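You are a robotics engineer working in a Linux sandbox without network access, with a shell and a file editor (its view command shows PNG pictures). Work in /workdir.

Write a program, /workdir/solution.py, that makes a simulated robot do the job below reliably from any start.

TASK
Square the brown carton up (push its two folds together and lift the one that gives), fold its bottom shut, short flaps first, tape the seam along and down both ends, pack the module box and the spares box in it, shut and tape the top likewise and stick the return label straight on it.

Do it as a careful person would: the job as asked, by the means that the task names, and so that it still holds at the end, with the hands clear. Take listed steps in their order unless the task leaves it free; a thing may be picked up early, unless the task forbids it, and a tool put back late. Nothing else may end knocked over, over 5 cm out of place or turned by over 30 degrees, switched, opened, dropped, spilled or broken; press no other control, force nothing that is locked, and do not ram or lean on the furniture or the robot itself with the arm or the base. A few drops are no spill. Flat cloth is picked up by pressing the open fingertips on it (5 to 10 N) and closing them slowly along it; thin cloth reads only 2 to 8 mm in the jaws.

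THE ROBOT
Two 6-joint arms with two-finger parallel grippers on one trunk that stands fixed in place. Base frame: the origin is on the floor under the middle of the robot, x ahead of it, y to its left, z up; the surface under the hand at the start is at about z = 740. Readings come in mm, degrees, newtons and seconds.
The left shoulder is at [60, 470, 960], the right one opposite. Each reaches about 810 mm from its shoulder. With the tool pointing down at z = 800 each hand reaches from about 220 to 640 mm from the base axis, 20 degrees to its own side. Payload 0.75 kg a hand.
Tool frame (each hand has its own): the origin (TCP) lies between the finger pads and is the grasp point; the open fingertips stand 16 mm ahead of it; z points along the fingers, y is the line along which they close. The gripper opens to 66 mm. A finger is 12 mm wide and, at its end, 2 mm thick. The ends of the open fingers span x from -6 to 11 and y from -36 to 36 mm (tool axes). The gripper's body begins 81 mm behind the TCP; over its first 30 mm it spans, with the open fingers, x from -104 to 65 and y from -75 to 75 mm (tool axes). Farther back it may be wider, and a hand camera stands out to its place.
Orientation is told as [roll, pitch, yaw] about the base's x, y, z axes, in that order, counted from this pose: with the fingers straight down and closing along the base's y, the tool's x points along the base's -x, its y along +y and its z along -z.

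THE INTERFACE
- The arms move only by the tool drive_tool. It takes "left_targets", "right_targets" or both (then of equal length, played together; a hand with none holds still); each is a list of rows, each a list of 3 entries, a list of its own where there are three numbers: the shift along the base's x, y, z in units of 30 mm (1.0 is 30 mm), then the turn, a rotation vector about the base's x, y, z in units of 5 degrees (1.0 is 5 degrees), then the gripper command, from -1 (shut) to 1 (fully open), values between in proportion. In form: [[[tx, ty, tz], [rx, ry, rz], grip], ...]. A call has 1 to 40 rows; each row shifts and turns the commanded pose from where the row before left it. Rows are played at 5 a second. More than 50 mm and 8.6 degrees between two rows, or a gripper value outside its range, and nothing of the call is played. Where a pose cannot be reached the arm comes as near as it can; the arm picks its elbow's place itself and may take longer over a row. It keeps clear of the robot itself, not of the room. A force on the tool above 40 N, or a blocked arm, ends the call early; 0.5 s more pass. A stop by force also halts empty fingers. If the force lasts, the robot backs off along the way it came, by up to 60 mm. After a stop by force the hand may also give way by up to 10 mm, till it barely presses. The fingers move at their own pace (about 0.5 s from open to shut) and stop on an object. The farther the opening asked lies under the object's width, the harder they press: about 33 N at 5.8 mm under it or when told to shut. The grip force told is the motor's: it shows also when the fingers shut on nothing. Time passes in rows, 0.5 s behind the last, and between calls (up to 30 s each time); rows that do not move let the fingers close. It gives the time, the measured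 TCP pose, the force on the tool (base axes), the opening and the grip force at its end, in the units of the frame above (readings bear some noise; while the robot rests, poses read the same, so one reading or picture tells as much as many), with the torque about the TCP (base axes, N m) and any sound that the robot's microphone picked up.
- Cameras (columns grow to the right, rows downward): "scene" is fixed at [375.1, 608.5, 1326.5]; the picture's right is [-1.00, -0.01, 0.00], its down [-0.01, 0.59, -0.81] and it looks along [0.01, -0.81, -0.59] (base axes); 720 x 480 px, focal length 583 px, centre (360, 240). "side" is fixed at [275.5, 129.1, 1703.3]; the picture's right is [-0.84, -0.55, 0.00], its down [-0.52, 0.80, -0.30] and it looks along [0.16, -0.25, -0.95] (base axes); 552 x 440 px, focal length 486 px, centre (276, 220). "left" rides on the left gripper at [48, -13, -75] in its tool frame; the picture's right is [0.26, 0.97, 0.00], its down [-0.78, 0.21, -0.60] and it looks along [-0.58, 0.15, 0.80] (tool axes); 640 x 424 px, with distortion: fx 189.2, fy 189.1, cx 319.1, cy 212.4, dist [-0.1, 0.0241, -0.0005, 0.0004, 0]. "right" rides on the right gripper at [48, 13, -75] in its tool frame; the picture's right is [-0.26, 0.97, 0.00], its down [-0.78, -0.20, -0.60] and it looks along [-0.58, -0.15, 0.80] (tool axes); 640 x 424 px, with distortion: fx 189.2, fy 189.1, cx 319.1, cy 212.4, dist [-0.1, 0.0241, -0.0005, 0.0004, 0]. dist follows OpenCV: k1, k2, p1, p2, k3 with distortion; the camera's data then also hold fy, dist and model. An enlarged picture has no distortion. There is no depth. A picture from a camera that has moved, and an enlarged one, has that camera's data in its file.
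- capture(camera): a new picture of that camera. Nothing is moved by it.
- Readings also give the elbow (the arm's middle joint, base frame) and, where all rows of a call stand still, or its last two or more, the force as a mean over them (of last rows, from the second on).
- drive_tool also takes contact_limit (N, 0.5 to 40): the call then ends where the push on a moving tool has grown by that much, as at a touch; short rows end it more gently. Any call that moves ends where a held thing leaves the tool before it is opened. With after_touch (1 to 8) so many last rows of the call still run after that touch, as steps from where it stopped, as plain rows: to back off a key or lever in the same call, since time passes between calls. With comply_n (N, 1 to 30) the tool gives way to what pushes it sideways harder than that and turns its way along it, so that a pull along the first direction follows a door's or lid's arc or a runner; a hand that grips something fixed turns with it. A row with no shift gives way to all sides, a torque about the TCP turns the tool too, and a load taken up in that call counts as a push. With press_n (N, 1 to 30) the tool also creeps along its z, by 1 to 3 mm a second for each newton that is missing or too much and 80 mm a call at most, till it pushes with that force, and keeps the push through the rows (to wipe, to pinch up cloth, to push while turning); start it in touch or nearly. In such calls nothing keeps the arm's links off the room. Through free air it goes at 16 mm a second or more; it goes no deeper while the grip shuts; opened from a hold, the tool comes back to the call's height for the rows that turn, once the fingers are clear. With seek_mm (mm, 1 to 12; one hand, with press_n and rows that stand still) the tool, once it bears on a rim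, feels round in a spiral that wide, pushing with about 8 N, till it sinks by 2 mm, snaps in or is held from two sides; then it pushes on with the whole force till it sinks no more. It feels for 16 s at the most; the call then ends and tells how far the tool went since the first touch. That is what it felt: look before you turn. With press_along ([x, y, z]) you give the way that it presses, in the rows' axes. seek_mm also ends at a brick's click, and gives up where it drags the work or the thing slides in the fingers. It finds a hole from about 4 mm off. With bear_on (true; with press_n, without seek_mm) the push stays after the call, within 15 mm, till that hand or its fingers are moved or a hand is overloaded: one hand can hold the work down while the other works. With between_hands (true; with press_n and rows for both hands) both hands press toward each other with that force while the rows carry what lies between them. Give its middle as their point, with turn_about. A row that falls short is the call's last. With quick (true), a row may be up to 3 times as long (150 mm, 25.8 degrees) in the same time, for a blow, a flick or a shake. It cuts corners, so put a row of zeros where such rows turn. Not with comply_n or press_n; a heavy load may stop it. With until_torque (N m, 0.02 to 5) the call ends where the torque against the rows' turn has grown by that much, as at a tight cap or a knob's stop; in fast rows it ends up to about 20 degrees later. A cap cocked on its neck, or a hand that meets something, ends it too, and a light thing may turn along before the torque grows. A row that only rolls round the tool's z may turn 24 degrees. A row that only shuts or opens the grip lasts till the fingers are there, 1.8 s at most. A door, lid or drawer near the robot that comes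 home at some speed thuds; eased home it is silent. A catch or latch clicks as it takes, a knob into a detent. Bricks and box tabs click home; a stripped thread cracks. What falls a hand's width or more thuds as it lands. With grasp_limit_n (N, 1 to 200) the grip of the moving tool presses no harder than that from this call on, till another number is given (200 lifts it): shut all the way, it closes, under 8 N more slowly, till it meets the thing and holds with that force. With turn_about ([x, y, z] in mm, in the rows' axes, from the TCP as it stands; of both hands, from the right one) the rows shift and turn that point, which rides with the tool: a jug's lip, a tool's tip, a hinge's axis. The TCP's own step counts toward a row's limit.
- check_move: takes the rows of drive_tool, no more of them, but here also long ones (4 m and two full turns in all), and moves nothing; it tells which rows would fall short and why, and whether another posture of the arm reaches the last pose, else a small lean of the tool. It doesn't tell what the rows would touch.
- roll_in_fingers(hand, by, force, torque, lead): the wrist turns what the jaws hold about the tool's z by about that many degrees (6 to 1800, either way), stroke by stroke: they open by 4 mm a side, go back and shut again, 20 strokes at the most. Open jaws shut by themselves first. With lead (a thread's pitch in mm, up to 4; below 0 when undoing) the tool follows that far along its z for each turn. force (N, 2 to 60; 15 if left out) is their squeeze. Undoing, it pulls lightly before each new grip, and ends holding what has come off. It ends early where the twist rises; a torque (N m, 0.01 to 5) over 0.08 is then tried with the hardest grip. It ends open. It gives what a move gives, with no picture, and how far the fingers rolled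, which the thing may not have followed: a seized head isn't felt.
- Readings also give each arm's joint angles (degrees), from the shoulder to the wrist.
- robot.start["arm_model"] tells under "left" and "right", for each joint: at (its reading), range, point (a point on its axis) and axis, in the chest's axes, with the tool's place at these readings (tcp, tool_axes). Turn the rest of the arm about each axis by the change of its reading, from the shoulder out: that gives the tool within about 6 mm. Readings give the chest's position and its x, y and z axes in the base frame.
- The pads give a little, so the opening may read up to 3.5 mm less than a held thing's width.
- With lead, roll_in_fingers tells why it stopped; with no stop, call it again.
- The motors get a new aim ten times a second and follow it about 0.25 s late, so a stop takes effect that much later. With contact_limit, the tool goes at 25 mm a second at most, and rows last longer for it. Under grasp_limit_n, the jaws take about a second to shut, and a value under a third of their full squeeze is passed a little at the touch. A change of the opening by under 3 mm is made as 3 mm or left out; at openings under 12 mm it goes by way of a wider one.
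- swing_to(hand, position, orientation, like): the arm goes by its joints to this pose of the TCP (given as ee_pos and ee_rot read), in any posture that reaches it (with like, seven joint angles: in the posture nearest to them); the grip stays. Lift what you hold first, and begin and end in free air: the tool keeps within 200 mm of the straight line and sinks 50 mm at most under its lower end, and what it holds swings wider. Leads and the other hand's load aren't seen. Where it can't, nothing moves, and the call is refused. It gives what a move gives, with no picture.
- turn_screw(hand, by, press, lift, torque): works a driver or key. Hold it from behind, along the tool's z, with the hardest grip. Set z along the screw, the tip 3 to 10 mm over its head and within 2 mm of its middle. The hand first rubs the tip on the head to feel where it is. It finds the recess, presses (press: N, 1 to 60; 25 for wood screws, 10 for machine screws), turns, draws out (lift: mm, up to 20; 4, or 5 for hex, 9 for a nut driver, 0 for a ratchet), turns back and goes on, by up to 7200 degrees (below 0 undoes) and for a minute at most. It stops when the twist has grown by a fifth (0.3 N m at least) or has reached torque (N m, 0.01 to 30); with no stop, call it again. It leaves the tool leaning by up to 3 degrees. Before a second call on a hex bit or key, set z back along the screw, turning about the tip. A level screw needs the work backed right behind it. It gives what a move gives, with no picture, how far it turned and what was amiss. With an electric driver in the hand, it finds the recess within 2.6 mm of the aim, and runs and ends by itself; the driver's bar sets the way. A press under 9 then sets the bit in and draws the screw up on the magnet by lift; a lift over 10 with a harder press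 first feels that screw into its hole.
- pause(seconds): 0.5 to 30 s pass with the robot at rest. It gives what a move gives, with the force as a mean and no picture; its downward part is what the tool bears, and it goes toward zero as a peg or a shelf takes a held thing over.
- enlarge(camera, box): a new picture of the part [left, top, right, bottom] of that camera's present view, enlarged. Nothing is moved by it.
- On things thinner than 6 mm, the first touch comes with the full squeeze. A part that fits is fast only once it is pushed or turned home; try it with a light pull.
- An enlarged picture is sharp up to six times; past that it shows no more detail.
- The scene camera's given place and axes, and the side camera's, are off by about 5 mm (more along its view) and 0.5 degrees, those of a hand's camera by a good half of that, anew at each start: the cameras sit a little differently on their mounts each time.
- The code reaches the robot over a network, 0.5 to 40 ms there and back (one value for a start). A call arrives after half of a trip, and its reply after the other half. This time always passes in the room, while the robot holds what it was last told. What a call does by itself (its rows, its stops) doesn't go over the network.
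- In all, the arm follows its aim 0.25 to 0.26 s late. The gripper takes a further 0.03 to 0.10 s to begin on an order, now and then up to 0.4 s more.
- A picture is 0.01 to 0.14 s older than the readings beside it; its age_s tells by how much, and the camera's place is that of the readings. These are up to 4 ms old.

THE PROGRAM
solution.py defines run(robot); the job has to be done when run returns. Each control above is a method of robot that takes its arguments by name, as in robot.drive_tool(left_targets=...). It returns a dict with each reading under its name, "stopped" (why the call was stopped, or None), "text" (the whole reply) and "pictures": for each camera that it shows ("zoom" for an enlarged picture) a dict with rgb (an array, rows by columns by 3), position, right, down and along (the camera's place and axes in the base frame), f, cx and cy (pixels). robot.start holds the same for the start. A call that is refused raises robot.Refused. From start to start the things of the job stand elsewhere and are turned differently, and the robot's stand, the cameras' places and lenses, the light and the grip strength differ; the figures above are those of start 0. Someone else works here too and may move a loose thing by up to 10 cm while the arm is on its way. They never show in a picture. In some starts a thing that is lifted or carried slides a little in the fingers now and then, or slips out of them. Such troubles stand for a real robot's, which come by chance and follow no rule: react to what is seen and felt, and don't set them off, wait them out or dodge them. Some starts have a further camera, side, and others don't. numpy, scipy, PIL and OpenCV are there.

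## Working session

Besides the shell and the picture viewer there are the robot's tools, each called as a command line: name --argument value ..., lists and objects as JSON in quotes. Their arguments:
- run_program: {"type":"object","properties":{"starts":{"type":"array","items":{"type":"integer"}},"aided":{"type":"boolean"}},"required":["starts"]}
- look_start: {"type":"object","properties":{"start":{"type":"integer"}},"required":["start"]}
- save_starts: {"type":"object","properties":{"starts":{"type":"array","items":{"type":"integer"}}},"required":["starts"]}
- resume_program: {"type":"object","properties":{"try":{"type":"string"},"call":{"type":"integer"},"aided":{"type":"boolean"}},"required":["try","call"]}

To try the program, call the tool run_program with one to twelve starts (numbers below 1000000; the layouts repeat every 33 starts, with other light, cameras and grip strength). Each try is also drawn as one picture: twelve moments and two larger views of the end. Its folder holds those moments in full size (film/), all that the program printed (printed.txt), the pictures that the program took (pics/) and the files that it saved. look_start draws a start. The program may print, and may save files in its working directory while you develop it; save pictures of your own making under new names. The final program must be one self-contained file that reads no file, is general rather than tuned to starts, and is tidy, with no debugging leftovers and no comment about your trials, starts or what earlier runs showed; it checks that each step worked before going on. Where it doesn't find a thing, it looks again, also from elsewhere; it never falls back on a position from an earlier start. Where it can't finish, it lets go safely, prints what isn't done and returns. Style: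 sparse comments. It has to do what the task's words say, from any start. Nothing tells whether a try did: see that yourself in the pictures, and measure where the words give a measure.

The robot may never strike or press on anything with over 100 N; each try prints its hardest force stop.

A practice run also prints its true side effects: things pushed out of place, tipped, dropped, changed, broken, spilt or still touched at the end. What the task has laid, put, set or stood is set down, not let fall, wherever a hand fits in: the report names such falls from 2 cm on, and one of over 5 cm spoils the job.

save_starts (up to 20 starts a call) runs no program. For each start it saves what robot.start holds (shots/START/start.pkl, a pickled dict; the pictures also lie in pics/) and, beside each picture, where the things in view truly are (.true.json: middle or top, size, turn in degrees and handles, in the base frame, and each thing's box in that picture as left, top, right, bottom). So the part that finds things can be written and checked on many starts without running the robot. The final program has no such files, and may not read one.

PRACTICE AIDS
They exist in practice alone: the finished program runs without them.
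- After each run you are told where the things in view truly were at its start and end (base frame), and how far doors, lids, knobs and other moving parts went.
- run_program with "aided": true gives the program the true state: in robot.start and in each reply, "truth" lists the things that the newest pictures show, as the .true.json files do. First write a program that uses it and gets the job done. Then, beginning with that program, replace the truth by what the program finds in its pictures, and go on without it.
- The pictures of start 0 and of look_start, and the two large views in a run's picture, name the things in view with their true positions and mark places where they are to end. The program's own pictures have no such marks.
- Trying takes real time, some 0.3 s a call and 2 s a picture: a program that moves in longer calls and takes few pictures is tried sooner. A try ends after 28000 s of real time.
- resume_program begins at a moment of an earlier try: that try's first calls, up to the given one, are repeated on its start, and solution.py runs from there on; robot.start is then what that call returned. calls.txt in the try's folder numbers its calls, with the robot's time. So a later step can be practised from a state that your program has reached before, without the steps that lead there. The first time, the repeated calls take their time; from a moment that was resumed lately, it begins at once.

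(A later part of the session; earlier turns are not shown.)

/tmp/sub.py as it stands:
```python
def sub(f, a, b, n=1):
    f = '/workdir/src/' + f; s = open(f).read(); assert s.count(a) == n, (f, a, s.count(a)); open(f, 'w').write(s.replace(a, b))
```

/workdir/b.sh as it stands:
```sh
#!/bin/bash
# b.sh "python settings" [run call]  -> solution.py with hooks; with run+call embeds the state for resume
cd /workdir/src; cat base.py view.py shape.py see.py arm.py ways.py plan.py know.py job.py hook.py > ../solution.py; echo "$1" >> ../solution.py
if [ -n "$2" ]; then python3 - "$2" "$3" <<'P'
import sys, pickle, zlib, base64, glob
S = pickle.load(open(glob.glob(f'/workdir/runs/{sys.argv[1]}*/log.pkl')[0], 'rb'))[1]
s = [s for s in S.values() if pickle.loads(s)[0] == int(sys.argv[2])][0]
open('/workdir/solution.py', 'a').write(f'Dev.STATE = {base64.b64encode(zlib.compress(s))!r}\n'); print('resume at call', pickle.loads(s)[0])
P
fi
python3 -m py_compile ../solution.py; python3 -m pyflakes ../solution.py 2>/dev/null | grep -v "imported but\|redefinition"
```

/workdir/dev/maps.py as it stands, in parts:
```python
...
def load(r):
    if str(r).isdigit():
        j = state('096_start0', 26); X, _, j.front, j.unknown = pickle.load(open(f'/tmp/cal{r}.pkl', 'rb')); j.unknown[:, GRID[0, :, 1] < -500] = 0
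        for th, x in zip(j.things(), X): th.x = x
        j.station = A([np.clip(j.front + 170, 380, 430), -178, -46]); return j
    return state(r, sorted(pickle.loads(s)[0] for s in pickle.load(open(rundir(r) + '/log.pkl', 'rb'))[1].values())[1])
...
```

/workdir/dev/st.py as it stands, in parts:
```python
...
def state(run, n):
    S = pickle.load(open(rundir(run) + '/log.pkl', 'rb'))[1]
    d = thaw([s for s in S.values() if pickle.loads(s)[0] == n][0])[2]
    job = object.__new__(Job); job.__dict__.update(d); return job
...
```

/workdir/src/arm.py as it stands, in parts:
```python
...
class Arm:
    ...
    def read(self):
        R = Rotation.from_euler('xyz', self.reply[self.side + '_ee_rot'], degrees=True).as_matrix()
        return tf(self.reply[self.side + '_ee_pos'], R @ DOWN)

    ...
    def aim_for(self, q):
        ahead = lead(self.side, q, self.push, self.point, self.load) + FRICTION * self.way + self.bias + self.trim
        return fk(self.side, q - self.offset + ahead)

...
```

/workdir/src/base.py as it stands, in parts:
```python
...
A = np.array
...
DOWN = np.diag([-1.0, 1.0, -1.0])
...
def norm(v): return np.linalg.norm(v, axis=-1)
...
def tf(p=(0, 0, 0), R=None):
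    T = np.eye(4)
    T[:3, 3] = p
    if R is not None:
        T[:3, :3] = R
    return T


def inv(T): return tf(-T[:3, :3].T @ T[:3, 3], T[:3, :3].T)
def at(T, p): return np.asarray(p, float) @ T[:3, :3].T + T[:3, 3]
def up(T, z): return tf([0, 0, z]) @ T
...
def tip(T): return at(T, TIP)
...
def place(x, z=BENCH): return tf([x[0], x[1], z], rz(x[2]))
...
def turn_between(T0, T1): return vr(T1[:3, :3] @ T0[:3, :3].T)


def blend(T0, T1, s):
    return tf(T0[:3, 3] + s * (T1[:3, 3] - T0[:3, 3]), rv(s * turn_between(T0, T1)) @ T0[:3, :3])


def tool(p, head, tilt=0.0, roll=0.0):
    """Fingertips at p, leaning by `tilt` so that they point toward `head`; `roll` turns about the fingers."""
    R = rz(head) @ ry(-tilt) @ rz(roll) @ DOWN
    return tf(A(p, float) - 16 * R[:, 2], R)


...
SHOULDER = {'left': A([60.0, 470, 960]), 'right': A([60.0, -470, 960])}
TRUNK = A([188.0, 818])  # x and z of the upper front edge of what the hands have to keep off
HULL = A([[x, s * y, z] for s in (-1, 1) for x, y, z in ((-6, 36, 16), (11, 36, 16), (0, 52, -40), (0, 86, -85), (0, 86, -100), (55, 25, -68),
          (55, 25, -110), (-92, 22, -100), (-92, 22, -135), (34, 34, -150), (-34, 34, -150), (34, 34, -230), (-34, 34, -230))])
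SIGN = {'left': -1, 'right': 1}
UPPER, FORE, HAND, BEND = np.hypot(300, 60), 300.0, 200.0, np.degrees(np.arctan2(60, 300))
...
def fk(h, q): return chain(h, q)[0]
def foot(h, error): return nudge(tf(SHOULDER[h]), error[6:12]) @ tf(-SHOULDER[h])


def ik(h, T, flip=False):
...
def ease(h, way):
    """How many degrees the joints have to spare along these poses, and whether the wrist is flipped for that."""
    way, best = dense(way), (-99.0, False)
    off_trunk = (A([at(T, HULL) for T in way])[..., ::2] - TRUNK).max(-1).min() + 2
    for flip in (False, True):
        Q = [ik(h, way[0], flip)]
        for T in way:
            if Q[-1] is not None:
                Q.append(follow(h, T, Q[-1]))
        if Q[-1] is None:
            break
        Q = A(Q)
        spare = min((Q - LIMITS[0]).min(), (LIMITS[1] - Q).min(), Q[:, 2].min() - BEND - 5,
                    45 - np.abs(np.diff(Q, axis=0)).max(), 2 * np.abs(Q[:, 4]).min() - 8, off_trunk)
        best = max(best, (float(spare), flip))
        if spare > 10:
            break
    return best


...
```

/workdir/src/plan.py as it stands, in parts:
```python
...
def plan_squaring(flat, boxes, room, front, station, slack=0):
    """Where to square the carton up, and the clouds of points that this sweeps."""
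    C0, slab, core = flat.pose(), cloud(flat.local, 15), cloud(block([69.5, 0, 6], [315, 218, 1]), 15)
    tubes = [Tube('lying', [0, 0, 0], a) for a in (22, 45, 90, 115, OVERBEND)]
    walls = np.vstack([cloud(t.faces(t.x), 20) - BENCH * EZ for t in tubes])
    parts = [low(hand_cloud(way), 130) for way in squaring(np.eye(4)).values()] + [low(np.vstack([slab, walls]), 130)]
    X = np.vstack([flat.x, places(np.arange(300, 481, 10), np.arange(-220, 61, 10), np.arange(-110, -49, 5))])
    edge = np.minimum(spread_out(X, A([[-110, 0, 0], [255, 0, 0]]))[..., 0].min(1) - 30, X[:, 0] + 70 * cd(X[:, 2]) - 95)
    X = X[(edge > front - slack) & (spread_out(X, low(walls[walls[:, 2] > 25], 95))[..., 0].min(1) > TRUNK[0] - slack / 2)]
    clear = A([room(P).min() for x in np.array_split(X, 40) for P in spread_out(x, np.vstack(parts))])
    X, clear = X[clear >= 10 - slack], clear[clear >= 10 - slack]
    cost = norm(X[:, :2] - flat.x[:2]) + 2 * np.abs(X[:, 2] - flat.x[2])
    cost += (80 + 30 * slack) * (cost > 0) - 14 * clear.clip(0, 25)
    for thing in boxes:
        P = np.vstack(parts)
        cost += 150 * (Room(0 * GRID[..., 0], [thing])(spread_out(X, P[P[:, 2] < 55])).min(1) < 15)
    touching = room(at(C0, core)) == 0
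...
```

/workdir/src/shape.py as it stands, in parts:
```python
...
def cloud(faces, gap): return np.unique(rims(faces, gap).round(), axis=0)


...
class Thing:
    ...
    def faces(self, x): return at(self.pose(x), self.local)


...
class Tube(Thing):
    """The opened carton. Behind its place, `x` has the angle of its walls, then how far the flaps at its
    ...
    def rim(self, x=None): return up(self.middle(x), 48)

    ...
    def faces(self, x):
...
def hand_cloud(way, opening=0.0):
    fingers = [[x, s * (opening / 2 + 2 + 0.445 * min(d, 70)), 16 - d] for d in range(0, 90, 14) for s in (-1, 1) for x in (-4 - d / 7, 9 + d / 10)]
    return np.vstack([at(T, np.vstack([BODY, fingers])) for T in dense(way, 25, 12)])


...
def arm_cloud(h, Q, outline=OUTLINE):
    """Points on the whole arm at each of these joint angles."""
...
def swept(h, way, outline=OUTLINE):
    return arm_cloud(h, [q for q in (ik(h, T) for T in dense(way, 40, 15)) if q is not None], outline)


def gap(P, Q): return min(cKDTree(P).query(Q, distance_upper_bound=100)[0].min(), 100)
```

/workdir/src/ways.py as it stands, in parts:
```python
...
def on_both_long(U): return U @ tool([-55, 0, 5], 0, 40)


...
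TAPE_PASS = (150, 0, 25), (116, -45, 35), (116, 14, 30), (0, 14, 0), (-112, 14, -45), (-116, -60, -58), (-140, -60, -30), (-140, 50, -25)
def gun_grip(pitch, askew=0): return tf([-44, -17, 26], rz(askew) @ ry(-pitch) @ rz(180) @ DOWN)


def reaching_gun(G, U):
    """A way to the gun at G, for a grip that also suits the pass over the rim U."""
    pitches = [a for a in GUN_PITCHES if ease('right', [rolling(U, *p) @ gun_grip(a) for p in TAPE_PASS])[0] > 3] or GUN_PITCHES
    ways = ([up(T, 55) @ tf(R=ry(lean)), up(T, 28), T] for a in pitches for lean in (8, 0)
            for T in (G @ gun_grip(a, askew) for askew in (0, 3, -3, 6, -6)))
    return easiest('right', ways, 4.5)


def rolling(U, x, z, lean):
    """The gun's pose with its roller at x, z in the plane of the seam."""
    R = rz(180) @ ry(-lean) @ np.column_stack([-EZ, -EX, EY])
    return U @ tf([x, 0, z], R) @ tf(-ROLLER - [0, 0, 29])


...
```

```bash
cd /workdir; ls runs/083_start3; grep -n -B12 -A8 "check_move" runs/083_start3/*.py 2>/dev/null | tail -50; grep -h "robot's body" runs/108_start4/log.txt runs/109_start12/log.txt | cut -c1-260
```

```text
calls.txt
film
film.png
log.pkl
pics
printed.txt
solution.py
827-def run(robot):
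828-    b = Arms(robot); out = []
829-    for h in HANDS:
830-        T0 = b.arm[h].read(); s = -SIGN[h]
831-        for y in (500, 350, 200, 60, -60):
832-            for z in (750, 800, 860, 930):
833-                for head, tilt, roll in ((0, 0, 0), (0, 0, 90), (0, 0, 180), (0, 35, 0), (-60 * s, 35, 0), (0, 70, 0)):
834-                    T1 = tool([430 + 2 * tilt, s * y, z + 60 * (tilt > 50)], head, tilt, roll)
835-                    if ik(h, T1) is None: T1[0, 3] = 330
836-                    T2 = tf([60 - T1[0, 3], 0, 0]) @ T1
837-                    way = [T0, up(T1, 100), T1] + [blend(T1, T2, k / 20) for k in range(1, 21)]
838-                    rows = [[((q[:3, 3] - p[:3, 3]) / 30).tolist(), (turn_between(p, q) / 5).tolist(), 1] for p, q in zip(way, way[1:])]
839:                    try: t = robot.check_move(**{h + '_targets': rows})['text']
840-                    except Exception as e: t = str(e)
841-                    out.append((h, y, z, head, tilt, roll, way, t))
842-    pickle.dump(out, open('log.pkl', 'wb'))
[237] drag:1461 l [277 -90 760] e[5 3 8] 0d F[-3 15 16] w0.0 | r [354 -330 746] e[3 -13 -6] 3d F[-4 -10 6] w0.0 left hand out of reach, approached as far as the arm can: row 2 (row 2: the arm would meet the robot's body; short by 6.0 mm and 1.0 degrees) out of
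[287] drag:1461 l [267 -103 759] e[-3 0 7] 0d F[-1 5 8] w0.0 | r [371 -322 755] e[5 -1 3] 1d F[-6 -4 22] w0.0 left hand out of reach, approached as far as the arm can: row 1 (row 1: the arm would meet the robot's body; short by 6.0 mm and 1.0 degrees) out of r
[96] drag:1477 l [278 -115 752] e[1 0 -0] 1d F[-3 13 9] w0.0 | r [438 -336 755] e[3 3 1] 1d F[-6 -4 9] w0.0 left hand out of reach, approached as far as the arm can: row 17 (row 17: the arm would meet the robot's body; short by 3.0 mm and 1.0 degrees) out of r
```

```bash
cd /workdir; cat src/base.py > solution.py; cat >> solution.py <<'E'
import pickle
def run(robot):
    out = []; h = 'right'; r = robot.start
    T0 = tf(r[h + '_ee_pos'], Rotation.from_euler('xyz', r[h + '_ee_rot'], degrees=True).as_matrix() @ DOWN)
    for y in (-340, -410, -480, -550, -620):
        for z in (757, 815, 900):
            for tilt in (0, 12, 25, 36, 44, 52):
              for head, roll in ((0, 180), (15, 180), (0, 0)):
                T1 = tool([500, y, z], head, tilt, roll); T2 = tf([-280, 0, 0]) @ T1
                mid = tool([460, -330, 900], 0, 20, 90)
                way = [T0, mid, up(T1, 60), T1] + [blend(T1, T2, k / 28) for k in range(1, 29)]
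                rows = [[((q[:3, 3] - p[:3, 3]) / 30).tolist(), (turn_between(p, q) / 5).tolist(), 0.5] for p, q in zip(way, way[1:])]
                try: t = robot.check_move(**{h + '_targets': rows})['text']
                except Exception as e: t = str(e)
                out.append((y, z, head, tilt, roll, way, t))
    pickle.dump(out, open('log.pkl', 'wb'))
E
```

```text
(no output)
```

run_program --starts '[13]' --aided true

```text
start 13: the program ran to its end; ended at 10 s after 270 calls; force stops 0; side effects: none; picture: runs/111_start13/film.png
truly, at the start (base frame, mm): brown carton middle [341.0, -153.0, 742.0], turned -52.0 degrees; module box middle [291.0, 62.0, 755.0], turned 133.0 degrees; brown carton inside top [308.0, -179.0, 813.0], turned -52.0 degrees; spares box middle [351.0, 232.0, 756.0], turned -97.0 degrees; return label middle [503.0, 104.0, 815.0], turned -78.0 degrees; brown carton left wall middle [322.0, -129.0, 748.0], turned to 2.0 degrees (shut 90.0, open 0.0); brown carton left bottom flap middle [259.0, -178.0, 748.0], turned to 0.0 degrees (shut 90.0, open 0.0); label feeder middle [535.0, 111.0, 777.0], turned -78.0 degrees; brown carton front bottom flap middle [275.0, -204.0, 742.0], turned to 0.0 degrees (shut 90.0, open 0.0); brown carton left top flap middle [385.0, -80.0, 748.0], turned to 0.0 degrees (shut 90.0, open 0.0); brown carton back wall middle [427.0, -263.0, 751.0], turned to 178.0 degrees (shut 90.0, open 0.0); brown carton front top flap middle [407.0, -101.0, 742.0], turned to 0.0 degrees (shut 90.0, open 0.0); brown carton back bottom flap middle [361.0, -314.0, 751.0], turned to 0.0 degrees (shut 90.0, open 0.0); brown carton back top flap middle [493.0, -211.0, 751.0], turned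 to 0.0 degrees (shut 90.0, open 0.0); power socket middle [325.0, 360.0, 749.0], turned 3.0 degrees; guide pin middle [390.0, 360.0, 753.0], turned -87.0 degrees
truly, at the end (base frame, mm): brown carton middle [341.0, -153.0, 742.0], turned -52.0 degrees; module box middle [291.0, 62.0, 755.0], turned 133.0 degrees; brown carton inside top [308.0, -179.0, 813.0], turned -52.0 degrees; spares box middle [351.0, 232.0, 756.0], turned -97.0 degrees; return label middle [503.0, 104.0, 815.0], turned -78.0 degrees; brown carton left wall middle [322.0, -129.0, 748.0], turned to 2.0 degrees (shut 90.0, open 0.0); brown carton left bottom flap middle [259.0, -178.0, 748.0], turned to 0.0 degrees (shut 90.0, open 0.0); label feeder middle [535.0, 111.0, 777.0], turned -78.0 degrees; brown carton front bottom flap middle [275.0, -204.0, 742.0], turned to 0.0 degrees (shut 90.0, open 0.0); brown carton left top flap middle [385.0, -80.0, 748.0], turned to 0.0 degrees (shut 90.0, open 0.0); brown carton back wall middle [427.0, -263.0, 751.0], turned to 178.0 degrees (shut 90.0, open 0.0); brown carton front top flap middle [407.0, -101.0, 742.0], turned to 0.0 degrees (shut 90.0, open 0.0); brown carton back bottom flap middle [361.0, -314.0, 751.0], turned to 0.0 degrees (shut 90.0, open 0.0); brown carton back top flap middle [493.0, -211.0, 751.0], turned to 0.0 degrees (shut 90.0, open 0.0); power socket middle [325.0, 360.0, 749.0], turned 3.0 degrees; guide pin middle [390.0, 360.0, 753.0], turned -87.0 degrees
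truly, parts that move: brown carton left wall turns from 90 (shut) to 0 (open) degrees: 2 at the start, 2 to 2 on the way, 2 at the end; brown carton left bottom flap turns from 90 (shut) to 0 (open) degrees: 0 at the start, 0 to 0 on the way, 0 at the end; brown carton front bottom flap turns from 90 (shut) to 0 (open) degrees: 0 at the start, 0 to 0 on the way, 0 at the end; brown carton left top flap turns from 90 (shut) to 0 (open) degrees: 0 at the start, 0 to 0 on the way, 0 at the end; brown carton back wall turns from 90 (shut) to 0 (open) degrees: 178 at the start, 178 to 178 on the way, 178 at the end; brown carton front top flap turns from 90 (shut) to 0 (open) degrees: 0 at the start, 0 to 0 on the way, 0 at the end; brown carton back bottom flap turns from 90 (shut) to 0 (open) degrees: 0 at the start, 0 to 0 on the way, 0 at the end; brown carton back top flap turns from 90 (shut) to 0 (open) degrees: 0 at the start, 0 to 0 on the way, 0 at the end
```

```bash
cd /workdir; cat > /tmp/t.py <<'E'
exec(open('/workdir/dev/st.py').read())
import re
L = pickle.load(open('/workdir/runs/111_start13/log.pkl','rb'))
print(L[100][-1][:600])
tab = {}
D = []
for y, z, head, tilt, roll, way, t in L:
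    m = re.search(r"row (\d+): ([^;]*); short by ([\d.]+) mm", t)
    if not m: s = '   -'
    else:
        k = int(m[1]); x = tip(way[k])[0] + float(m[3])
        s = f"{x:3.0f}" + ('b' if 'body' in m[2] else 'j' if 'joint' in m[2] else '?') if k > 3 else ' r%d ' % k
        if 'body' in m[2] and k > 3: D.append((y, z, head, tilt, roll, tf([float(m[3]),0,0]) @ way[k]))
    tab.setdefault((head, roll, z, y), []).append(s)
for k in sorted(tab): print(k, *tab[k])
pickle.dump(D, open('/tmp/D.pkl','wb'))
E
python3 /tmp/t.py
```

```text
right hand would fall short: row 2, 3, 4, 5, 6, 7, 8, 9, 10, 11, 12, 13, 14, 15, 16, 17, 18, 19, 20, 21, 22, 26, 27, 28, 29, 30, 31 (row 2: joint 6 at its end (1 is at the shoulder); short by 13.0 mm and 11.0 degrees; no clear posture reaches the last pose from here; it does with the tool turned by [-11.0, 8.0, -6.0] degrees about the base axes)
(0, 0, 757, -620)    -    - 275b 286b 300j 381j
(0, 0, 757, -550) 224b 252b 279b 300j 381j 441j
(0, 0, 757, -480) 234b 252b 279b  r3  411j  r3 
(0, 0, 757, -410)    - 252b 279b 341j 411j  r2 
(0, 0, 757, -340)    - 252b 279b 288b 350j 420j
(0, 0, 815, -620)    -    -    -    - 229b 295b
(0, 0, 815, -550)    -    - 254b 270b 276b 307b
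(0, 0, 815, -480)    - 235b 263b  r3  285b 401j
(0, 0, 815, -410)    -    - 249b 265b 285b  r2 
(0, 0, 815, -340)    -    -    - 226b 245b 296b
(0, 0, 900, -620)    -    -    -    -    -    -
(0, 0, 900, -550)    -    -    -    -    - 228b
(0, 0, 900, -480)    -    -    - 231b 245b  r3 
(0, 0, 900, -410)    -    -    -    - 224b 250b
(0, 0, 900, -340)    -    -    -    -    -    -
(0, 180, 757, -620)  r2   r2   r2   r2   r2   r2 
(0, 180, 757, -550)  r2   r2   r2   r2   r2   r2 
(0, 180, 757, -480)  r2   r2  332b 401j  r3   r2 
(0, 180, 757, -410) 266b 304b 333b 348b 354b 351b
(0, 180, 757, -340)    -    - 333b 348b 354b 351b
(0, 180, 815, -620)  r2   r2   r2   r2   r2   r2 
(0, 180, 815, -550)  r2   r2   r2   r2   r2   r2 
(0, 180, 815, -480)  r2   r2   r2  342b 380j  r3 
(0, 180, 815, -410)    - 263b 314b 336b 341b 354b
(0, 180, 815, -340)    -    -    - 229b 340b 354b
(0, 180, 900, -620)  r2   r2   r2   r2   r2   r2 
(0, 180, 900, -550)  r2   r2   r2   r2   r2   r2 
(0, 180, 900, -480)  r2   r2   r2   r2   r2  334b
(0, 180, 900, -410)    -    -    - 262b 284b 325b
(0, 180, 900, -340)    -    -    -    -    -    -
(15, 180, 757, -620)  r2   r2   r2   r2   r2   r2 
(15, 180, 757, -550)  r2   r2   r2   r2   r2   r2 
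(15, 180, 757, -480)  r2   r2   r2   r2   r2   r2 
(15, 180, 757, -410)  r2   r2   r2   r2   r2   r2 
(15, 180, 757, -340)  r3  273b 333b  r3  351b 350b
(15, 180, 815, -620)  r2   r2   r2   r2   r2   r2 
(15, 180, 815, -550)  r2   r2   r2   r2   r2   r2 
(15, 180, 815, -480)  r2   r2   r2   r2   r2  353b
(15, 180, 815, -410)  r2   r2   r2   r2   r2   r2 
(15, 180, 815, -340)  r3     - 282b 314b  r3  353b
(15, 180, 900, -620)  r2   r2   r2   r2   r2   r2 
(15, 180, 900, -550)  r2   r2   r2   r2   r2   r2 
(15, 180, 900, -480)  r2   r2   r2   r2   r2   r2 
(15, 180, 900, -410)  r2   r2   r2   r2   r2   r2 
(15, 180, 900, -340)  r3   r3     -    - 234b  r3 
```

```bash
cd /workdir; cat > /tmp/t2.py <<'E'
exec(open('/workdir/dev/st.py').read())
D = pickle.load(open('/tmp/D.pkl','rb'))
for y, z, head, tilt, roll, T in sorted(D, key=lambda d: (d[4], d[2], d[1], d[0], d[3])):
    P = at(T, HULL); off = (P[:, ::2] - TRUNK).max(-1).min() + 2
    r = norm((P - SHOULDER['right'])[:, :2]); i = r.argmin()
    if off > 8: print(roll, head, z, y, tilt, 'off', round(off), 'r', round(r[i]), P[i].round(), HULL[i], ik('right', T).round()[1:5])
print([round((at(d[5], HULL)[:, ::2] - TRUNK).max(-1).min() + 2) for d in D if (at(d[5], HULL)[:, ::2] - TRUNK).max(-1).min() + 2 <= 8])
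E
python3 /tmp/t2.py
```

```text
0 0 757 -550 0 off 25 r 122 [ 169. -525.  841.] [ 55  25 -68] [  4. 156.   0.  20.]
0 0 757 -550 12 off 12 r 117 [ 168. -516.  991.] [  34   34 -230] [  4. 159.  42.   9.]
0 0 757 -480 0 off 25 r 120 [ 179. -455.  841.] [ 55  25 -68] [  3. 158.   0.  19.]
0 0 757 -480 12 off 12 r 110 [ 168. -446.  991.] [  34   34 -230] [  2. 163.  15.   3.]
0 0 757 -410 12 off 12 r 111 [ 168. -444.  991.] [  34  -34 -230] [  3. 161. -42.   7.]
0 0 757 -340 12 off 12 r 144 [ 168. -374.  991.] [  34  -34 -230] [  7. 153. -37.  13.]
0 0 757 -340 36 off 8 r 111 [ 116. -374.  936.] [  34  -34 -230] [  16.  159. -123.   34.]
0 0 815 -620 44 off 21 r 109 [ 148. -534.  898.] [   0   86 -100] [  1. 162.  80.  44.]
0 0 815 -620 52 off 9 r 118 [  80. -586.  940.] [  34   34 -230] [ 11. 160. 106.  49.]
0 0 815 -550 25 off 50 r 75 [ 119. -516. 1024.] [  34   34 -230] [-17. 165.  52.  19.]
0 0 815 -550 36 off 35 r 60 [  98. -516.  994.] [  34   34 -230] [-12. 169. 100.  24.]
0 0 815 -550 44 off 21 r 50 [  81. -516.  968.] [  34   34 -230] [ -4. 172. 117.  37.]
0 0 815 -550 52 off 21 r 56 [  92. -516.  940.] [  34   34 -230] [  8. 170. 133.  51.]
0 0 815 -480 12 off 38 r 94 [ 151. -446. 1049.] [  34   34 -230] [-22. 163.   2.  27.]
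0 0 815 -480 25 off 52 r 72 [ 128. -446. 1024.] [  34   34 -230] [-21. 168.  14.   9.]Traceback (most recent call last):
  File "/tmp/t2.py", line 6, in <module>
    if off > 8: print(roll, head, z, y, tilt, 'off', round(off), 'r', round(r[i]), P[i].round(), HULL[i], ik('right', T).round()[1:5])
                                                                                                          ^^^^^^^^^^^^^^^^^^^^
AttributeError: 'NoneType' object has no attribute 'round'
```

```bash
cd /workdir; cat > /tmp/t2.py <<'E'
exec(open('/workdir/dev/st.py').read())
D = pickle.load(open('/tmp/D.pkl','rb'))
for y, z, head, tilt, roll, T in sorted(D, key=lambda d: (d[4], d[2], d[1], d[0], d[3])):
    P = at(T, HULL); off = (P[:, ::2] - TRUNK).max(-1).min() + 2
    r = norm((P - SHOULDER['right'])[:, :2]); i = r.argmin()
    r2 = norm((at(T, HULL[HULL[:,2]>-140]) - SHOULDER['right'])[:, :2]); j = r2.argmin()
    if off > 5 and roll: print(roll, head, z, y, tilt, 'off', round(off), 'r', round(r[i]), P[i].round(), HULL[i], 'r2', round(r2[j]), at(T, HULL[HULL[:,2]>-140])[j].round())
print([round((at(d[5], HULL)[:, ::2] - TRUNK).max(-1).min() + 2) for d in D if (at(d[5], HULL)[:, ::2] - TRUNK).max(-1).min() + 2 <= 5])
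j = state('109_start13', 149); a = j.right
print(a.offset, a.foot.round(3), a.bias)
G = place([378,-479,-1]); U = Tube('inverted',[373,-176,-43]).rim()
for T in reaching_gun(G, U):
    q = ik('right', inv(a.foot) @ T); a.push = np.zeros(3); a.way = np.zeros(6); a.trim = np.zeros(6)
    for S in (T, fk('right', q - a.offset), a.aim_for(q)):
        P = at(S, HULL); print(tip(S).round(), np.degrees(np.arccos(-S[2,2])).round(), 'off', round((P[:, ::2] - TRUNK).max(-1).min() + 2), 'r2', norm((at(S, HULL[HULL[:,2]>-140]) - SHOULDER['right'])[:, :2]).min().round())
E
python3 /tmp/t2.py
```

```text
180 0 757 -480 25 off 14 r 125 [ 185. -458.  855.] [ -92  -22 -135] r2 125 [ 185. -458.  855.]
180 0 757 -410 0 off 57 r 120 [ 174. -432.  873.] [ -92   22 -100] r2 120 [ 174. -432.  873.]
180 0 757 -410 12 off 35 r 128 [ 183. -432.  886.] [ -92   22 -135] r2 128 [ 183. -432.  886.]
180 0 757 -410 25 off 15 r 131 [ 186. -432.  855.] [ -92   22 -135] r2 131 [ 186. -432.  855.]
180 0 757 -410 36 off 9 r 119 [ 176. -444.  936.] [ -34   34 -230] r2 130 [ 185. -432.  825.]
180 0 757 -340 25 off 15 r 166 [ 186. -362.  855.] [ -92   22 -135] r2 166 [ 186. -362.  855.]
180 0 757 -340 36 off 9 r 150 [ 176. -374.  936.] [ -34   34 -230] r2 165 [ 185. -362.  825.]
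180 0 815 -480 36 off 39 r 112 [ 170. -446.  994.] [ -34  -34 -230] r2 119 [ 179. -458.  883.]
180 0 815 -410 12 off 65 r 90 [ 142. -432.  944.] [ -92   22 -135] r2 90 [ 142. -432.  944.]
180 0 815 -410 25 off 65 r 113 [ 167. -432.  913.] [ -92   22 -135] r2 113 [ 167. -432.  913.]
180 0 815 -410 36 off 39 r 107 [ 164. -444.  994.] [ -34   34 -230] r2 119 [ 173. -432.  883.]
180 0 815 -410 44 off 19 r 90 [ 146. -444.  968.] [ -34   34 -230] r2 116 [ 170. -432.  860.]
180 0 815 -410 52 off 19 r 83 [ 139. -444.  940.] [ -34   34 -230] r2 124 [ 178. -432.  835.]
180 0 815 -340 36 off 38 r 96 [  57. -374.  994.] [ -34   34 -230] r2 108 [  66. -362.  883.]
180 0 815 -340 44 off 19 r 128 [ 145. -374.  968.] [ -34   34 -230] r2 153 [ 169. -362.  860.]
180 0 815 -340 52 off 19 r 124 [ 139. -374.  940.] [ -34   34 -230] r2 160 [ 178. -362.  835.]
180 0 900 -480 52 off 83 r 64 [ 119. -446. 1025.] [ -34  -34 -230] r2 99 [ 158. -458.  920.]
180 0 900 -410 36 off 80 r 40 [  90. -444. 1079.] [ -34   34 -230] r2 54 [  99. -432.  968.]
180 0 900 -410 44 off 94 r 39 [  89. -444. 1053.] [ -34   34 -230] r2 65 [ 113. -432.  945.]
180 0 900 -410 52 off 83 r 57 [ 110. -444. 1025.] [ -34   34 -230] r2 97 [ 149. -432.  920.]
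180 15 757 -340 12 off 35 r 128 [ 161. -393.  886.] [ -92   22 -135] r2 128 [ 161. -393.  886.]
180 15 757 -340 25 off 13 r 154 [ 197. -399.  855.] [ -92   22 -135] r2 154 [ 197. -399.  855.]
180 15 815 -480 52 off 18 r 83 [ 137. -503.  940.] [ -34  -34 -230] r2 123 [ 178. -504.  835.]
180 15 815 -340 25 off 60 r 111 [ 146. -399.  913.] [ -92   22 -135] r2 111 [ 146. -399.  913.]
180 15 815 -340 36 off 39 r 110 [ 157. -417.  994.] [ -34   34 -230] r2 122 [ 162. -403.  883.]
180 15 815 -340 52 off 18 r 103 [ 154. -428.  940.] [ -34   34 -230] r2 144 [ 189. -407.  835.]
180 15 900 -340 44 off 80 r 47 [  54. -423. 1053.] [ -34   34 -230] r2 66 [  74. -406.  945.]
[-3, -6, -11, -11, -3, -11, 4]
[ 0.  -0.1  0.4 -2.3  2.2 -1.3] [[ 1.   0.   0.  -1.4]
 [ 0.   1.  -0.   1.9]
 [-0.   0.   1.   0.8]
 [ 0.   0.   0.   1. ]] [ 0.  -0.1 -0.2 -0.4  0.2  0.4]
[ 345. -495.  809.] 44.0 off 13 r2 113.0
[ 341. -501.  806.] 42.0 off 13 r2 112.0
[ 345. -501.  810.] 43.0 off 15 r2 115.0
[ 343. -495.  781.] 36.0 off 14 r2 120.0
[ 339. -501.  778.] 34.0 off 11 r2 119.0
[ 344. -500.  782.] 35.0 off 15 r2 122.0
[ 343. -495.  753.] 36.0 off 5 r2 120.0
[ 339. -501.  750.] 34.0 off 6 r2 119.0
[ 343. -501.  754.] 35.0 off 7 r2 122.0
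```

```bash
cd /workdir; cat > /tmp/t2.py <<'E'
exec(open('/workdir/dev/st.py').read())
D = pickle.load(open('/tmp/D.pkl','rb'))
def hull(pts): return A([[x, s*y, z] for s in (-1,1) for x,y,z in pts])
base = [(-6, 36, 16), (11, 36, 16), (0, 52, -40), (0, 86, -85), (0, 86, -100), (55, 25, -68), (55, 25, -110), (34, 34, -150), (-34, 34, -150), (34, 34, -230), (-34, 34, -230)]
for name, H in (('old', hull(base+[(-92, 22, -100), (-92, 22, -135)])), ('new', hull(base+[(-104, 15, -92), (-104, 15, -112), (-92, 22, -135)]))):
    out = []
    for y, z, head, tilt, roll, T in sorted(D, key=lambda d: (d[4], d[2], d[1], d[0], d[3])):
        P = at(T, H); off = (P[:, ::2] - TRUNK).max(-1).min() + 2
        ped = np.maximum(norm((P - SHOULDER['right'])[:, :2]) - 127, P[:, 2] - 905).min()
        q = ik('right', T)
        if q is not None and q[2] < 168: out.append(f"{roll}/{z}/{-y}/{tilt}:{min(off, ped):.0f}")
    print(name, *out)
for st in ('inverted', 'upright'):
    tube = Tube(st, [390,-178,-46], 90, [90]*4); U = tube.rim()
    for a in (43, 10, 5, 0):
        way = [rolling(U, *p) @ gun_grip(a) for p in TAPE_PASS]
        P = hand_cloud(way, 22)
        L1 = arm_cloud('left', [ik('left', on_both_long(U))]); L2 = arm_cloud('left', [ik('left', U @ tool([-70, 55, 3.5], -50, 45))])
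        print(st, a, 'minz', P[:,2].min().round(), 'carton', gap(P, cloud(tube.faces(tube.x), 10)).round(), 'left', gap(swept('right', way[:4]), L1), gap(swept('right', way[3:]), L2), ease('right', way), [ik('right', T).round()[3:].tolist() for T in way[1:6:2]])
E
python3 /tmp/t2.py
```

```text
old 0/757/620/25:4 0/757/620/36:6 0/757/550/0:-5 0/757/550/12:-2 0/757/550/25:-0 0/757/480/0:-7 0/757/480/12:-14 0/757/480/25:-10 0/757/410/12:-10 0/757/410/25:-6 0/757/340/12:12 0/757/340/25:8 0/757/340/36:8 0/815/620/44:-9 0/815/620/52:9 0/815/550/25:-5 0/815/480/12:-19 0/815/480/25:-8 0/815/410/25:-18 0/815/340/36:-12 0/815/340/44:-7 0/815/340/52:1 0/900/480/36:31 180/757/480/25:-2 180/757/410/0:-7 180/757/410/12:1 180/757/410/25:4 180/757/410/36:3 180/757/410/44:-3 180/757/410/52:-23 180/757/340/25:15 180/757/340/36:9 180/757/340/44:-3 180/757/340/52:-11 180/815/480/36:-8 180/815/410/12:4 180/815/410/25:0 180/815/410/36:-8 180/815/410/44:-11 180/815/410/52:-3 180/815/340/36:-19 180/815/340/44:19 180/815/340/52:19 180/900/480/52:-0 180/900/410/36:35 180/900/410/44:15 180/900/410/52:-4 180/757/340/12:1 180/757/340/25:13 180/757/340/44:-6 180/757/340/52:-23 180/815/480/52:-4 180/815/340/25:-2 180/815/340/36:-5 180/815/340/52:17 180/900/340/44:15
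new 0/757/620/25:4 0/757/620/36:6 0/757/550/0:-5 0/757/550/12:-2 0/757/550/25:-0 0/757/480/0:-7 0/757/480/12:-14 0/757/480/25:-10 0/757/410/12:-10 0/757/410/25:-6 0/757/340/12:12 0/757/340/25:8 0/757/340/36:8 0/815/620/44:-9 0/815/620/52:9 0/815/550/25:-5 0/815/480/12:-19 0/815/480/25:-8 0/815/410/25:-18 0/815/340/36:-12 0/815/340/44:-7 0/815/340/52:1 0/900/480/36:31 180/757/480/25:-3 180/757/410/0:-16 180/757/410/12:-3 180/757/410/25:4 180/757/410/36:3 180/757/410/44:-3 180/757/410/52:-23 180/757/340/25:7 180/757/340/36:3 180/757/340/44:-3 180/757/340/52:-11 180/815/480/36:-8 180/815/410/12:-6 180/815/410/25:-12 180/815/410/36:-8 180/815/410/44:-11 180/815/410/52:-3 180/815/340/36:-19 180/815/340/44:4 180/815/340/52:3 180/900/480/52:-8 180/900/410/36:21 180/900/410/44:0 180/900/410/52:-8 180/757/340/12:-3 180/757/340/25:8 180/757/340/44:-6 180/757/340/52:-23 180/815/480/52:-4 180/815/340/25:-14 180/815/340/36:-5 180/815/340/52:4 180/900/340/44:0Traceback (most recent call last):
  File "/tmp/t2.py", line 19, in <module>
    print(st, a, 'minz', P[:,2].min().round(), 'carton', gap(P, cloud(tube.faces(tube.x), 10)).round(), 'left', gap(swept('right', way[:4]), L1), gap(swept('right', way[3:]), L2), ease('right', way), [ik('right', T).round()[3:].tolist() for T in way[1:6:2]])
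                                                         ^^^^^^^^^^^^^^^^^^^^^^^^^^^^^^^^^^^^^^^^^^^
AttributeError: 'int' object has no attribute 'round'
```

```bash
cd /workdir/src; PYTHONPATH=/tmp python3 - <<'E'
from sub import sub
sub('base.py', '''          (55, 25, -110), (-92, 22, -100), (-92, 22, -135), (34, 34, -150), (-34, 34, -150), (34, 34, -230), (-34, 34, -230))])
''', '''          (55, 25, -110), (-104, 15, -92), (-104, 15, -112), (-92, 22, -135), (34, 34, -150), (-34, 34, -150), (34, 34, -230), (-34, 34, -230))])
''')
sub('base.py', '''TRUNK = A([188.0, 818])  # x and z of the upper front edge of what the hands have to keep off
''', '''TRUNK = A([186.0, 816])  # x and z of its upper front edge
PILLAR = 127.0, 905.0  # radius and top of what bears each shoulder
''')
sub('base.py', '''    off_trunk = (A([at(T, HULL) for T in way])[..., ::2] - TRUNK).max(-1).min() + 2
''', '''    P = np.vstack([at(T, HULL) for T in way])
    off_body = min((P[:, ::2] - TRUNK).max(1).min(), np.maximum(norm((P - SHOULDER[h])[:, :2]) - PILLAR[0], P[:, 2] - PILLAR[1]).min())
''')
sub('base.py', "- 8, off_trunk)", "- 8, off_body)")
sub('plan.py', "> TRUNK[0] - slack / 2)]", "> TRUNK[0] + 2 - slack / 2)]")
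E
grep -n TRUNK *.py; cd ..; cat > /tmp/t2.py <<'E'
exec(open('/workdir/dev/st.py').read())
for st in ('inverted', 'upright'):
    tube = Tube(st, [390,-178,-46], 90, [90]*4); U = tube.rim()
    for a in (43, 10, 5, 0):
        way = [rolling(U, *p) @ gun_grip(a) for p in TAPE_PASS]
        P = hand_cloud(way, 22)
        L1 = arm_cloud('left', [ik('left', on_both_long(U))]); L2 = arm_cloud('left', [ik('left', U @ tool([-70, 55, 3.5], -50, 45))])
        print(st, a, 'minz', P[:,2].min().round(), 'carton', round(gap(P, cloud(tube.faces(tube.x), 10))), 'left', round(gap(swept('right', way[:4]), L1)), round(gap(swept('right', way[3:]), L2)), ease('right', way), [ik('right', T).round()[3:].tolist() for T in way[1:6:2]])
    for x in (320, 340, 360, 380, 400, 410, 420, 430, 450):
        print(x, *[f"{np.degrees(np.arccos(-w[2][2,2])):.0f}:{ease('right', w)[0]:.0f}" for y in (-400, -440, -480, -520, -560) for w in [reaching_gun(place([x,y,0]), U)]])
E
python3 /tmp/t2.py
```

```text
base.py:76:TRUNK = A([186.0, 816])  # x and z of its upper front edge
base.py:141:    off_body = min((P[:, ::2] - TRUNK).max(1).min(), np.maximum(norm((P - SHOULDER[h])[:, :2]) - PILLAR[0], P[:, 2] - PILLAR[1]).min())
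plan.py:43:    X = X[(edge > front - slack) & (spread_out(X, low(walls[walls[:, 2] > 25], 95))[..., 0].min(1) > TRUNK[0] + 2 - slack / 2)]
see.py:204:            np.where(GRID[..., 0] < TRUNK[0] + 10, TRUNK[1] - 10, BENCH + 35))
inverted 43 minz 934.0 carton 100 left 52 31 (30.351779696446215, False) [[60.0, 69.0, -57.0], [12.0, 40.0, -16.0], [-72.0, 78.0, 51.0]]
inverted 10 minz 911.0 carton 100 left 41 30 (12.82239986617708, True) [[108.0, 59.0, -99.0], [139.0, 18.0, -142.0], [-114.0, 64.0, 84.0]]
inverted 5 minz 907.0 carton 94 left 39 30 (24.242965341488798, True) [[116.0, 61.0, -105.0], [151.0, 26.0, -154.0], [-122.0, 64.0, 90.0]]
inverted 0 minz 904.0 carton 88 left 37 30 (29.804957753441045, True) [[124.0, 63.0, -111.0], [157.0, 34.0, -161.0], [-130.0, 65.0, 95.0]]
320 0:-6 0:-14 0:-13 0:1 10:7
340 5:5 0:4 0:5 5:6 10:11
360 10:5 10:7 10:8 10:6 10:22
380 10:13 10:5 10:9 10:17 10:25
400 43:6 43:5 43:6 43:6 43:9
410 43:6 43:5 43:6 43:6 43:17
420 43:9 43:5 43:6 43:11 43:24
430 43:12 43:5 43:9 43:17 43:26
450 43:12 43:5 43:9 43:16 43:29
upright 43 minz 866.0 carton 100 left 52 31 (23.91583885657289, False) [[64.0, 64.0, -67.0], [17.0, 27.0, -22.0], [-74.0, 76.0, 61.0]]
upright 10 minz 843.0 carton 100 left 41 30 (25.523181251424603, True) [[114.0, 63.0, -110.0], [157.0, 32.0, -162.0], [-118.0, 69.0, 95.0]]
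upright 5 minz 839.0 carton 93 left 39 30 (21.62729061612106, True) [[121.0, 66.0, -116.0], [161.0, 40.0, -166.0], [-126.0, 70.0, 100.0]]
upright 0 minz 835.0 carton 88 left 37 30 (17.70152251512536, True) [[128.0, 70.0, -121.0], [164.0, 49.0, -169.0], [-133.0, 73.0, 104.0]]
320 0:-6 0:-14 0:-13 0:1 10:7
340 5:5 0:4 0:5 5:6 10:11
360 10:5 10:7 10:8 10:6 10:22
380 10:13 10:5 10:9 10:17 10:25
400 43:6 43:5 43:6 43:6 43:9
410 43:6 43:5 43:6 43:6 43:17
420 43:9 43:5 43:6 43:11 43:24
430 43:12 43:5 43:9 43:17 43:26
450 43:12 43:5 43:9 43:16 43:29
```

```bash
cd /workdir/src; sed -i 's/^GUN_PITCHES = .*/GUN_PITCHES = 43, 8, 4, 0/' ways.py; cd ..; ./b.sh "Dev.tries = 4" 109_start13 149
```

```text
resume at call 149
```

resume_program --try "runs/109_start13" --call 149 --aided true

```text
start 13: the program ran to its end; ended at 901 s after 268 calls; force stops 0; side effects: none; picture: runs/112_start13/film.png
truly, at the start (base frame, mm): brown carton middle [341.0, -153.0, 742.0], turned -52.0 degrees; module box middle [291.0, 62.0, 755.0], turned 133.0 degrees; brown carton inside top [308.0, -179.0, 813.0], turned -52.0 degrees; spares box middle [351.0, 232.0, 756.0], turned -97.0 degrees; return label middle [503.0, 104.0, 815.0], turned -78.0 degrees; brown carton left wall middle [322.0, -129.0, 748.0], turned to 2.0 degrees (shut 90.0, open 0.0); brown carton left bottom flap middle [259.0, -178.0, 748.0], turned to 0.0 degrees (shut 90.0, open 0.0); label feeder middle [535.0, 111.0, 777.0], turned -78.0 degrees; brown carton front bottom flap middle [275.0, -204.0, 742.0], turned to 0.0 degrees (shut 90.0, open 0.0); brown carton left top flap middle [385.0, -80.0, 748.0], turned to 0.0 degrees (shut 90.0, open 0.0); brown carton back wall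 middle [427.0, -263.0, 751.0], turned to 178.0 degrees (shut 90.0, open 0.0); brown carton front top flap middle [407.0, -101.0, 742.0], turned to 0.0 degrees (shut 90.0, open 0.0); brown carton back bottom flap middle [361.0, -314.0, 751.0], turned to 0.0 degrees (shut 90.0, open 0.0); brown carton back top flap middle [493.0, -211.0, 751.0], turned to 0.0 degrees (shut 90.0, open 0.0); power socket middle [325.0, 360.0, 749.0], turned 3.0 degrees; guide pin middle [390.0, 360.0, 753.0], turned -87.0 degrees
truly, at the end (base frame, mm): brown carton middle [526.0, -380.0, 859.0], turned -83.0 degrees; module box middle [237.0, 245.0, 755.0], turned 69.0 degrees; brown carton inside top [597.0, -371.0, 901.0], turned -83.0 degrees; spares box middle [351.0, 232.0, 756.0], turned -97.0 degrees; return label middle [503.0, 104.0, 815.0], turned -78.0 degrees; brown carton front bottom flap middle [554.0, -376.0, 929.0], turned to 51.7 degrees (shut 90.0, open 0.0); brown carton right bottom flap middle [606.0, -437.0, 905.0], turned to 86.8 degrees (shut 90.0, open 0.0); blue tape gun middle [387.0, -470.0, 769.0], turned 3.0 degrees; brown carton left bottom flap middle [590.0, -305.0, 905.0], turned to 86.9 degrees (shut 90.0, open 0.0); brown carton back bottom flap middle [641.0, -366.0, 930.0], turned to 50.9 degrees (shut 90.0, open 0.0); label feeder middle [535.0, 111.0, 777.0], turned -78.0 degrees; brown carton right wall middle [610.0, -472.0, 859.0], turned to 89.9 degrees (shut 90.0, open 0.0); brown carton front top flap middle [526.0, -380.0, 775.0], turned to -0.0 degrees (shut 90.0, open 0.0); brown carton left wall middle [585.0, -270.0, 859.0], turned to 89.9 degrees (shut 90.0, open 0.0); brown carton back wall middle [669.0, -362.0, 859.0], turned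 to 90.1 degrees (shut 90.0, open 0.0); brown carton right top flap middle [610.0, -472.0, 779.0], turned to -0.1 degrees (shut 90.0, open 0.0)
truly, parts that move: brown carton left wall turns from 90 (shut) to 0 (open) degrees: 2 at the start, 2 to 92 on the way, 89.9 at the end; brown carton left bottom flap turns from 90 (shut) to 0 (open) degrees: 0 at the start, 0 to 105.3 on the way, 86.9 at the end; brown carton front bottom flap turns from 90 (shut) to 0 (open) degrees: 0 at the start, 0 to 90.4 on the way, 51.7 at the end; brown carton left top flap turns from 90 (shut) to 0 (open) degrees: 0 at the start, 0 to 0 on the way, -0 at the end; brown carton back wall turns from 90 (shut) to 0 (open) degrees: 178 at the start, 87.9 to 178 on the way, 90.1 at the end; brown carton front top flap turns from 90 (shut) to 0 (open) degrees: 0 at the start, -1.4 to 7.6 on the way, -0 at the end; brown carton back bottom flap turns from 90 (shut) to 0 (open) degrees: 0 at the start, 0 to 90.4 on the way, 50.9 at the end; brown carton back top flap turns from 90 (shut) to 0 (open) degrees: 0 at the start, -3.6 to 12.4 on the way, 1.7 at the end
[248] 3 stopped in row 37 (right hand): the arm was blocked; the commanded pose is now the measured one
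[330] 3 stopped in row 28 (right hand): the arm was blocked; the commanded pose is now the measured one
[375] 3 the carton is not to be seen
[412] 3 the carton is not to be seen
Not done 3
```

```bash
cd /workdir; W=200 ./L 112 211 262
```

```text
[211] seal:1725 r [282 -260 1046] e[0 -1 0] F[6 4 4] w49.5
[212] grasp:1406 r [359 -477 821] e[20 17 15] 17d F[-7 2 1] w49.5
[213] grasp:1406 r [341 -496 805] e[2 -2 0] 1d F[8 0 -6] w49.5
[216] SEE tape gun [378 -479 -1] m0.92 s132 err [-7 -6 -1] z769 t0
[217] grasp:1406 r [340 -496 805] e[2 -1 -1] 1d F[8 -1 -6] w49.5
[218] grasp:1407 r [337 -496 774] e[1 -1 -4] F[-8 0 2] w49.5
[219] grasp:1408 r [336 -495 778] e[0 0 0] F[0 1 -8] w49.5
[222] SEE tape gun [377 -479 0] m0.90 s91 err [-8 -6 0] z769 t0
[223] grasp:1410 r [333 -495 750] e[-3 0 0] 1d F[2 -2 5] w49.5
[224] grasp:1413 r [333 -496 749] e[-3 0 -1] 1d F[0 0 6] w21.9
[225] grasp:1419 r [338 -495 807] e[1 1 1] 1d F[9 0 -8] w21.9
[225] MARK tape
[226] HELD tape gun [0 0 0] [0 0 0] err centre [-13 -4 20] handle [-22 -3 -21]
[227] tape:1689 r [472 -522 1032] e[0 -1 -2] 1d F[3 -2 -11] w21.9
[228] tape:1689 hop r [553 -505 1165] e[82 16 131] 60d F[-10 -1 -6] w21.9
[229] tape:1689 r [569 -340 1063] e[0 2 3] 1d F[1 0 0] w21.9
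[232] HELD tape gun [0 0 0] [0 0 0] err centre [1 3 43] handle [-22 3 -21]
[233] tape:1692 r [573 -347 1002] e[-1 0 0] F[2 -1 0] w21.9
[234] tape:1693 r [575 -348 1001] e[1 -1 0] F[0 -1 0] w21.9
[235] tape:1693 r [574 -348 1000] e[0 -1 -2] F[-1 0 0] w21.9
[236] tape:1693 r [574 -347 1000] e[0 0 -2] 1d F[-1 -1 -11] w21.9
[237] tape:1694 r [563 -333 1000] e[1 2 -2] F[13 -2 -11] w21.9
[238] tape:1696 l [346 -125 913] e[10 6 0] 1d F[-2 8 16] o | r [554 -315 1000] e[-8 20 -1] 3d F[11 0 -9] w21.9
[239] tape:1697 r [553 -315 1030] e[-9 21 -5] 4d F[2 -1 -12] w21.9
[240] tape:1698 l [346 -125 913] e[10 7 0] 1d F[1 4 18] o | r [553 -323 1070] e[0 4 -2] 1d F[4 1 -12] w21.9
[241] tape:1700 r [517 -290 1080] e[1 2 0] F[13 0 -6] w21.9
[242] tape:1701 r [516 -291 1072] e[-1 1 -9] 2d F[8 0 -5] w21.9
[243] tape:1702 r [445 -220 1081] e[-4 5 -13] 2d F[12 3 -6] w21.9
[244] tape:1703 l [334 -133 941] e[-2 -1 -2] F[0 0 -6] o
[245] tape:1704 l [360 -89 945] e[2 -1 2] 1d F[-11 12 -1] w32.7
[246] tape:1705 l [359 -91 923] e[1 -3 12] 1d F[3 -4 8] w32.7
[247] tape:1706 l [357 -90 914] e[-1 -2 3] 2d F[6 -10 21] w33.0
[248] tape:1707 r [310 -74 1070] e[65 -45 -5] 10d F[1 8 -2] w22.8 stopped: stopped in row 37 (right hand): the arm was blocked; the commanded pose is now the measured one
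[248] TROUBLE stopped in row 37 (right hand): the arm was blocked; the commanded pose is now the measured one seal:1727 g:2055 tape:1707 go:805 check:820
[251] MARK let_go
[252] let_go:1898 l [361 -79 930] e[-7 3 -33] 4d F[3 -6 -18] w32.4
[253] let_go:1898 r [268 -103 1092] e[0 -3 -4] 1d F[5 7 -5] w21.9
[254] put_ba:1437 r [449 -265 1055] e[-4 5 -3] 4d F[8 6 -5] w22.5
[255] put_ba:1437 r [451 -273 1052] e[-2 -3 -6] 1d F[8 6 -5] w22.5
[256] TROUBLE in let_go swing_to was refused: it found no way there; nothing moved
[257] review:1356 r [451 -273 1052] e[-2 -3 -6] 1d F[-1 0 -2] w22.5
[258] review:1356 hop r [389 -224 1052] e[-63 47 -6] 37d F[2 3 -7] w21.9
[259] review:1356 r [279 -262 1049] e[0 0 3] F[6 6 0] w21.9
[260] review:1356 l [316 -63 1039] e[-1 1 -7] 1d F[0 -1 -6] w31.8
```

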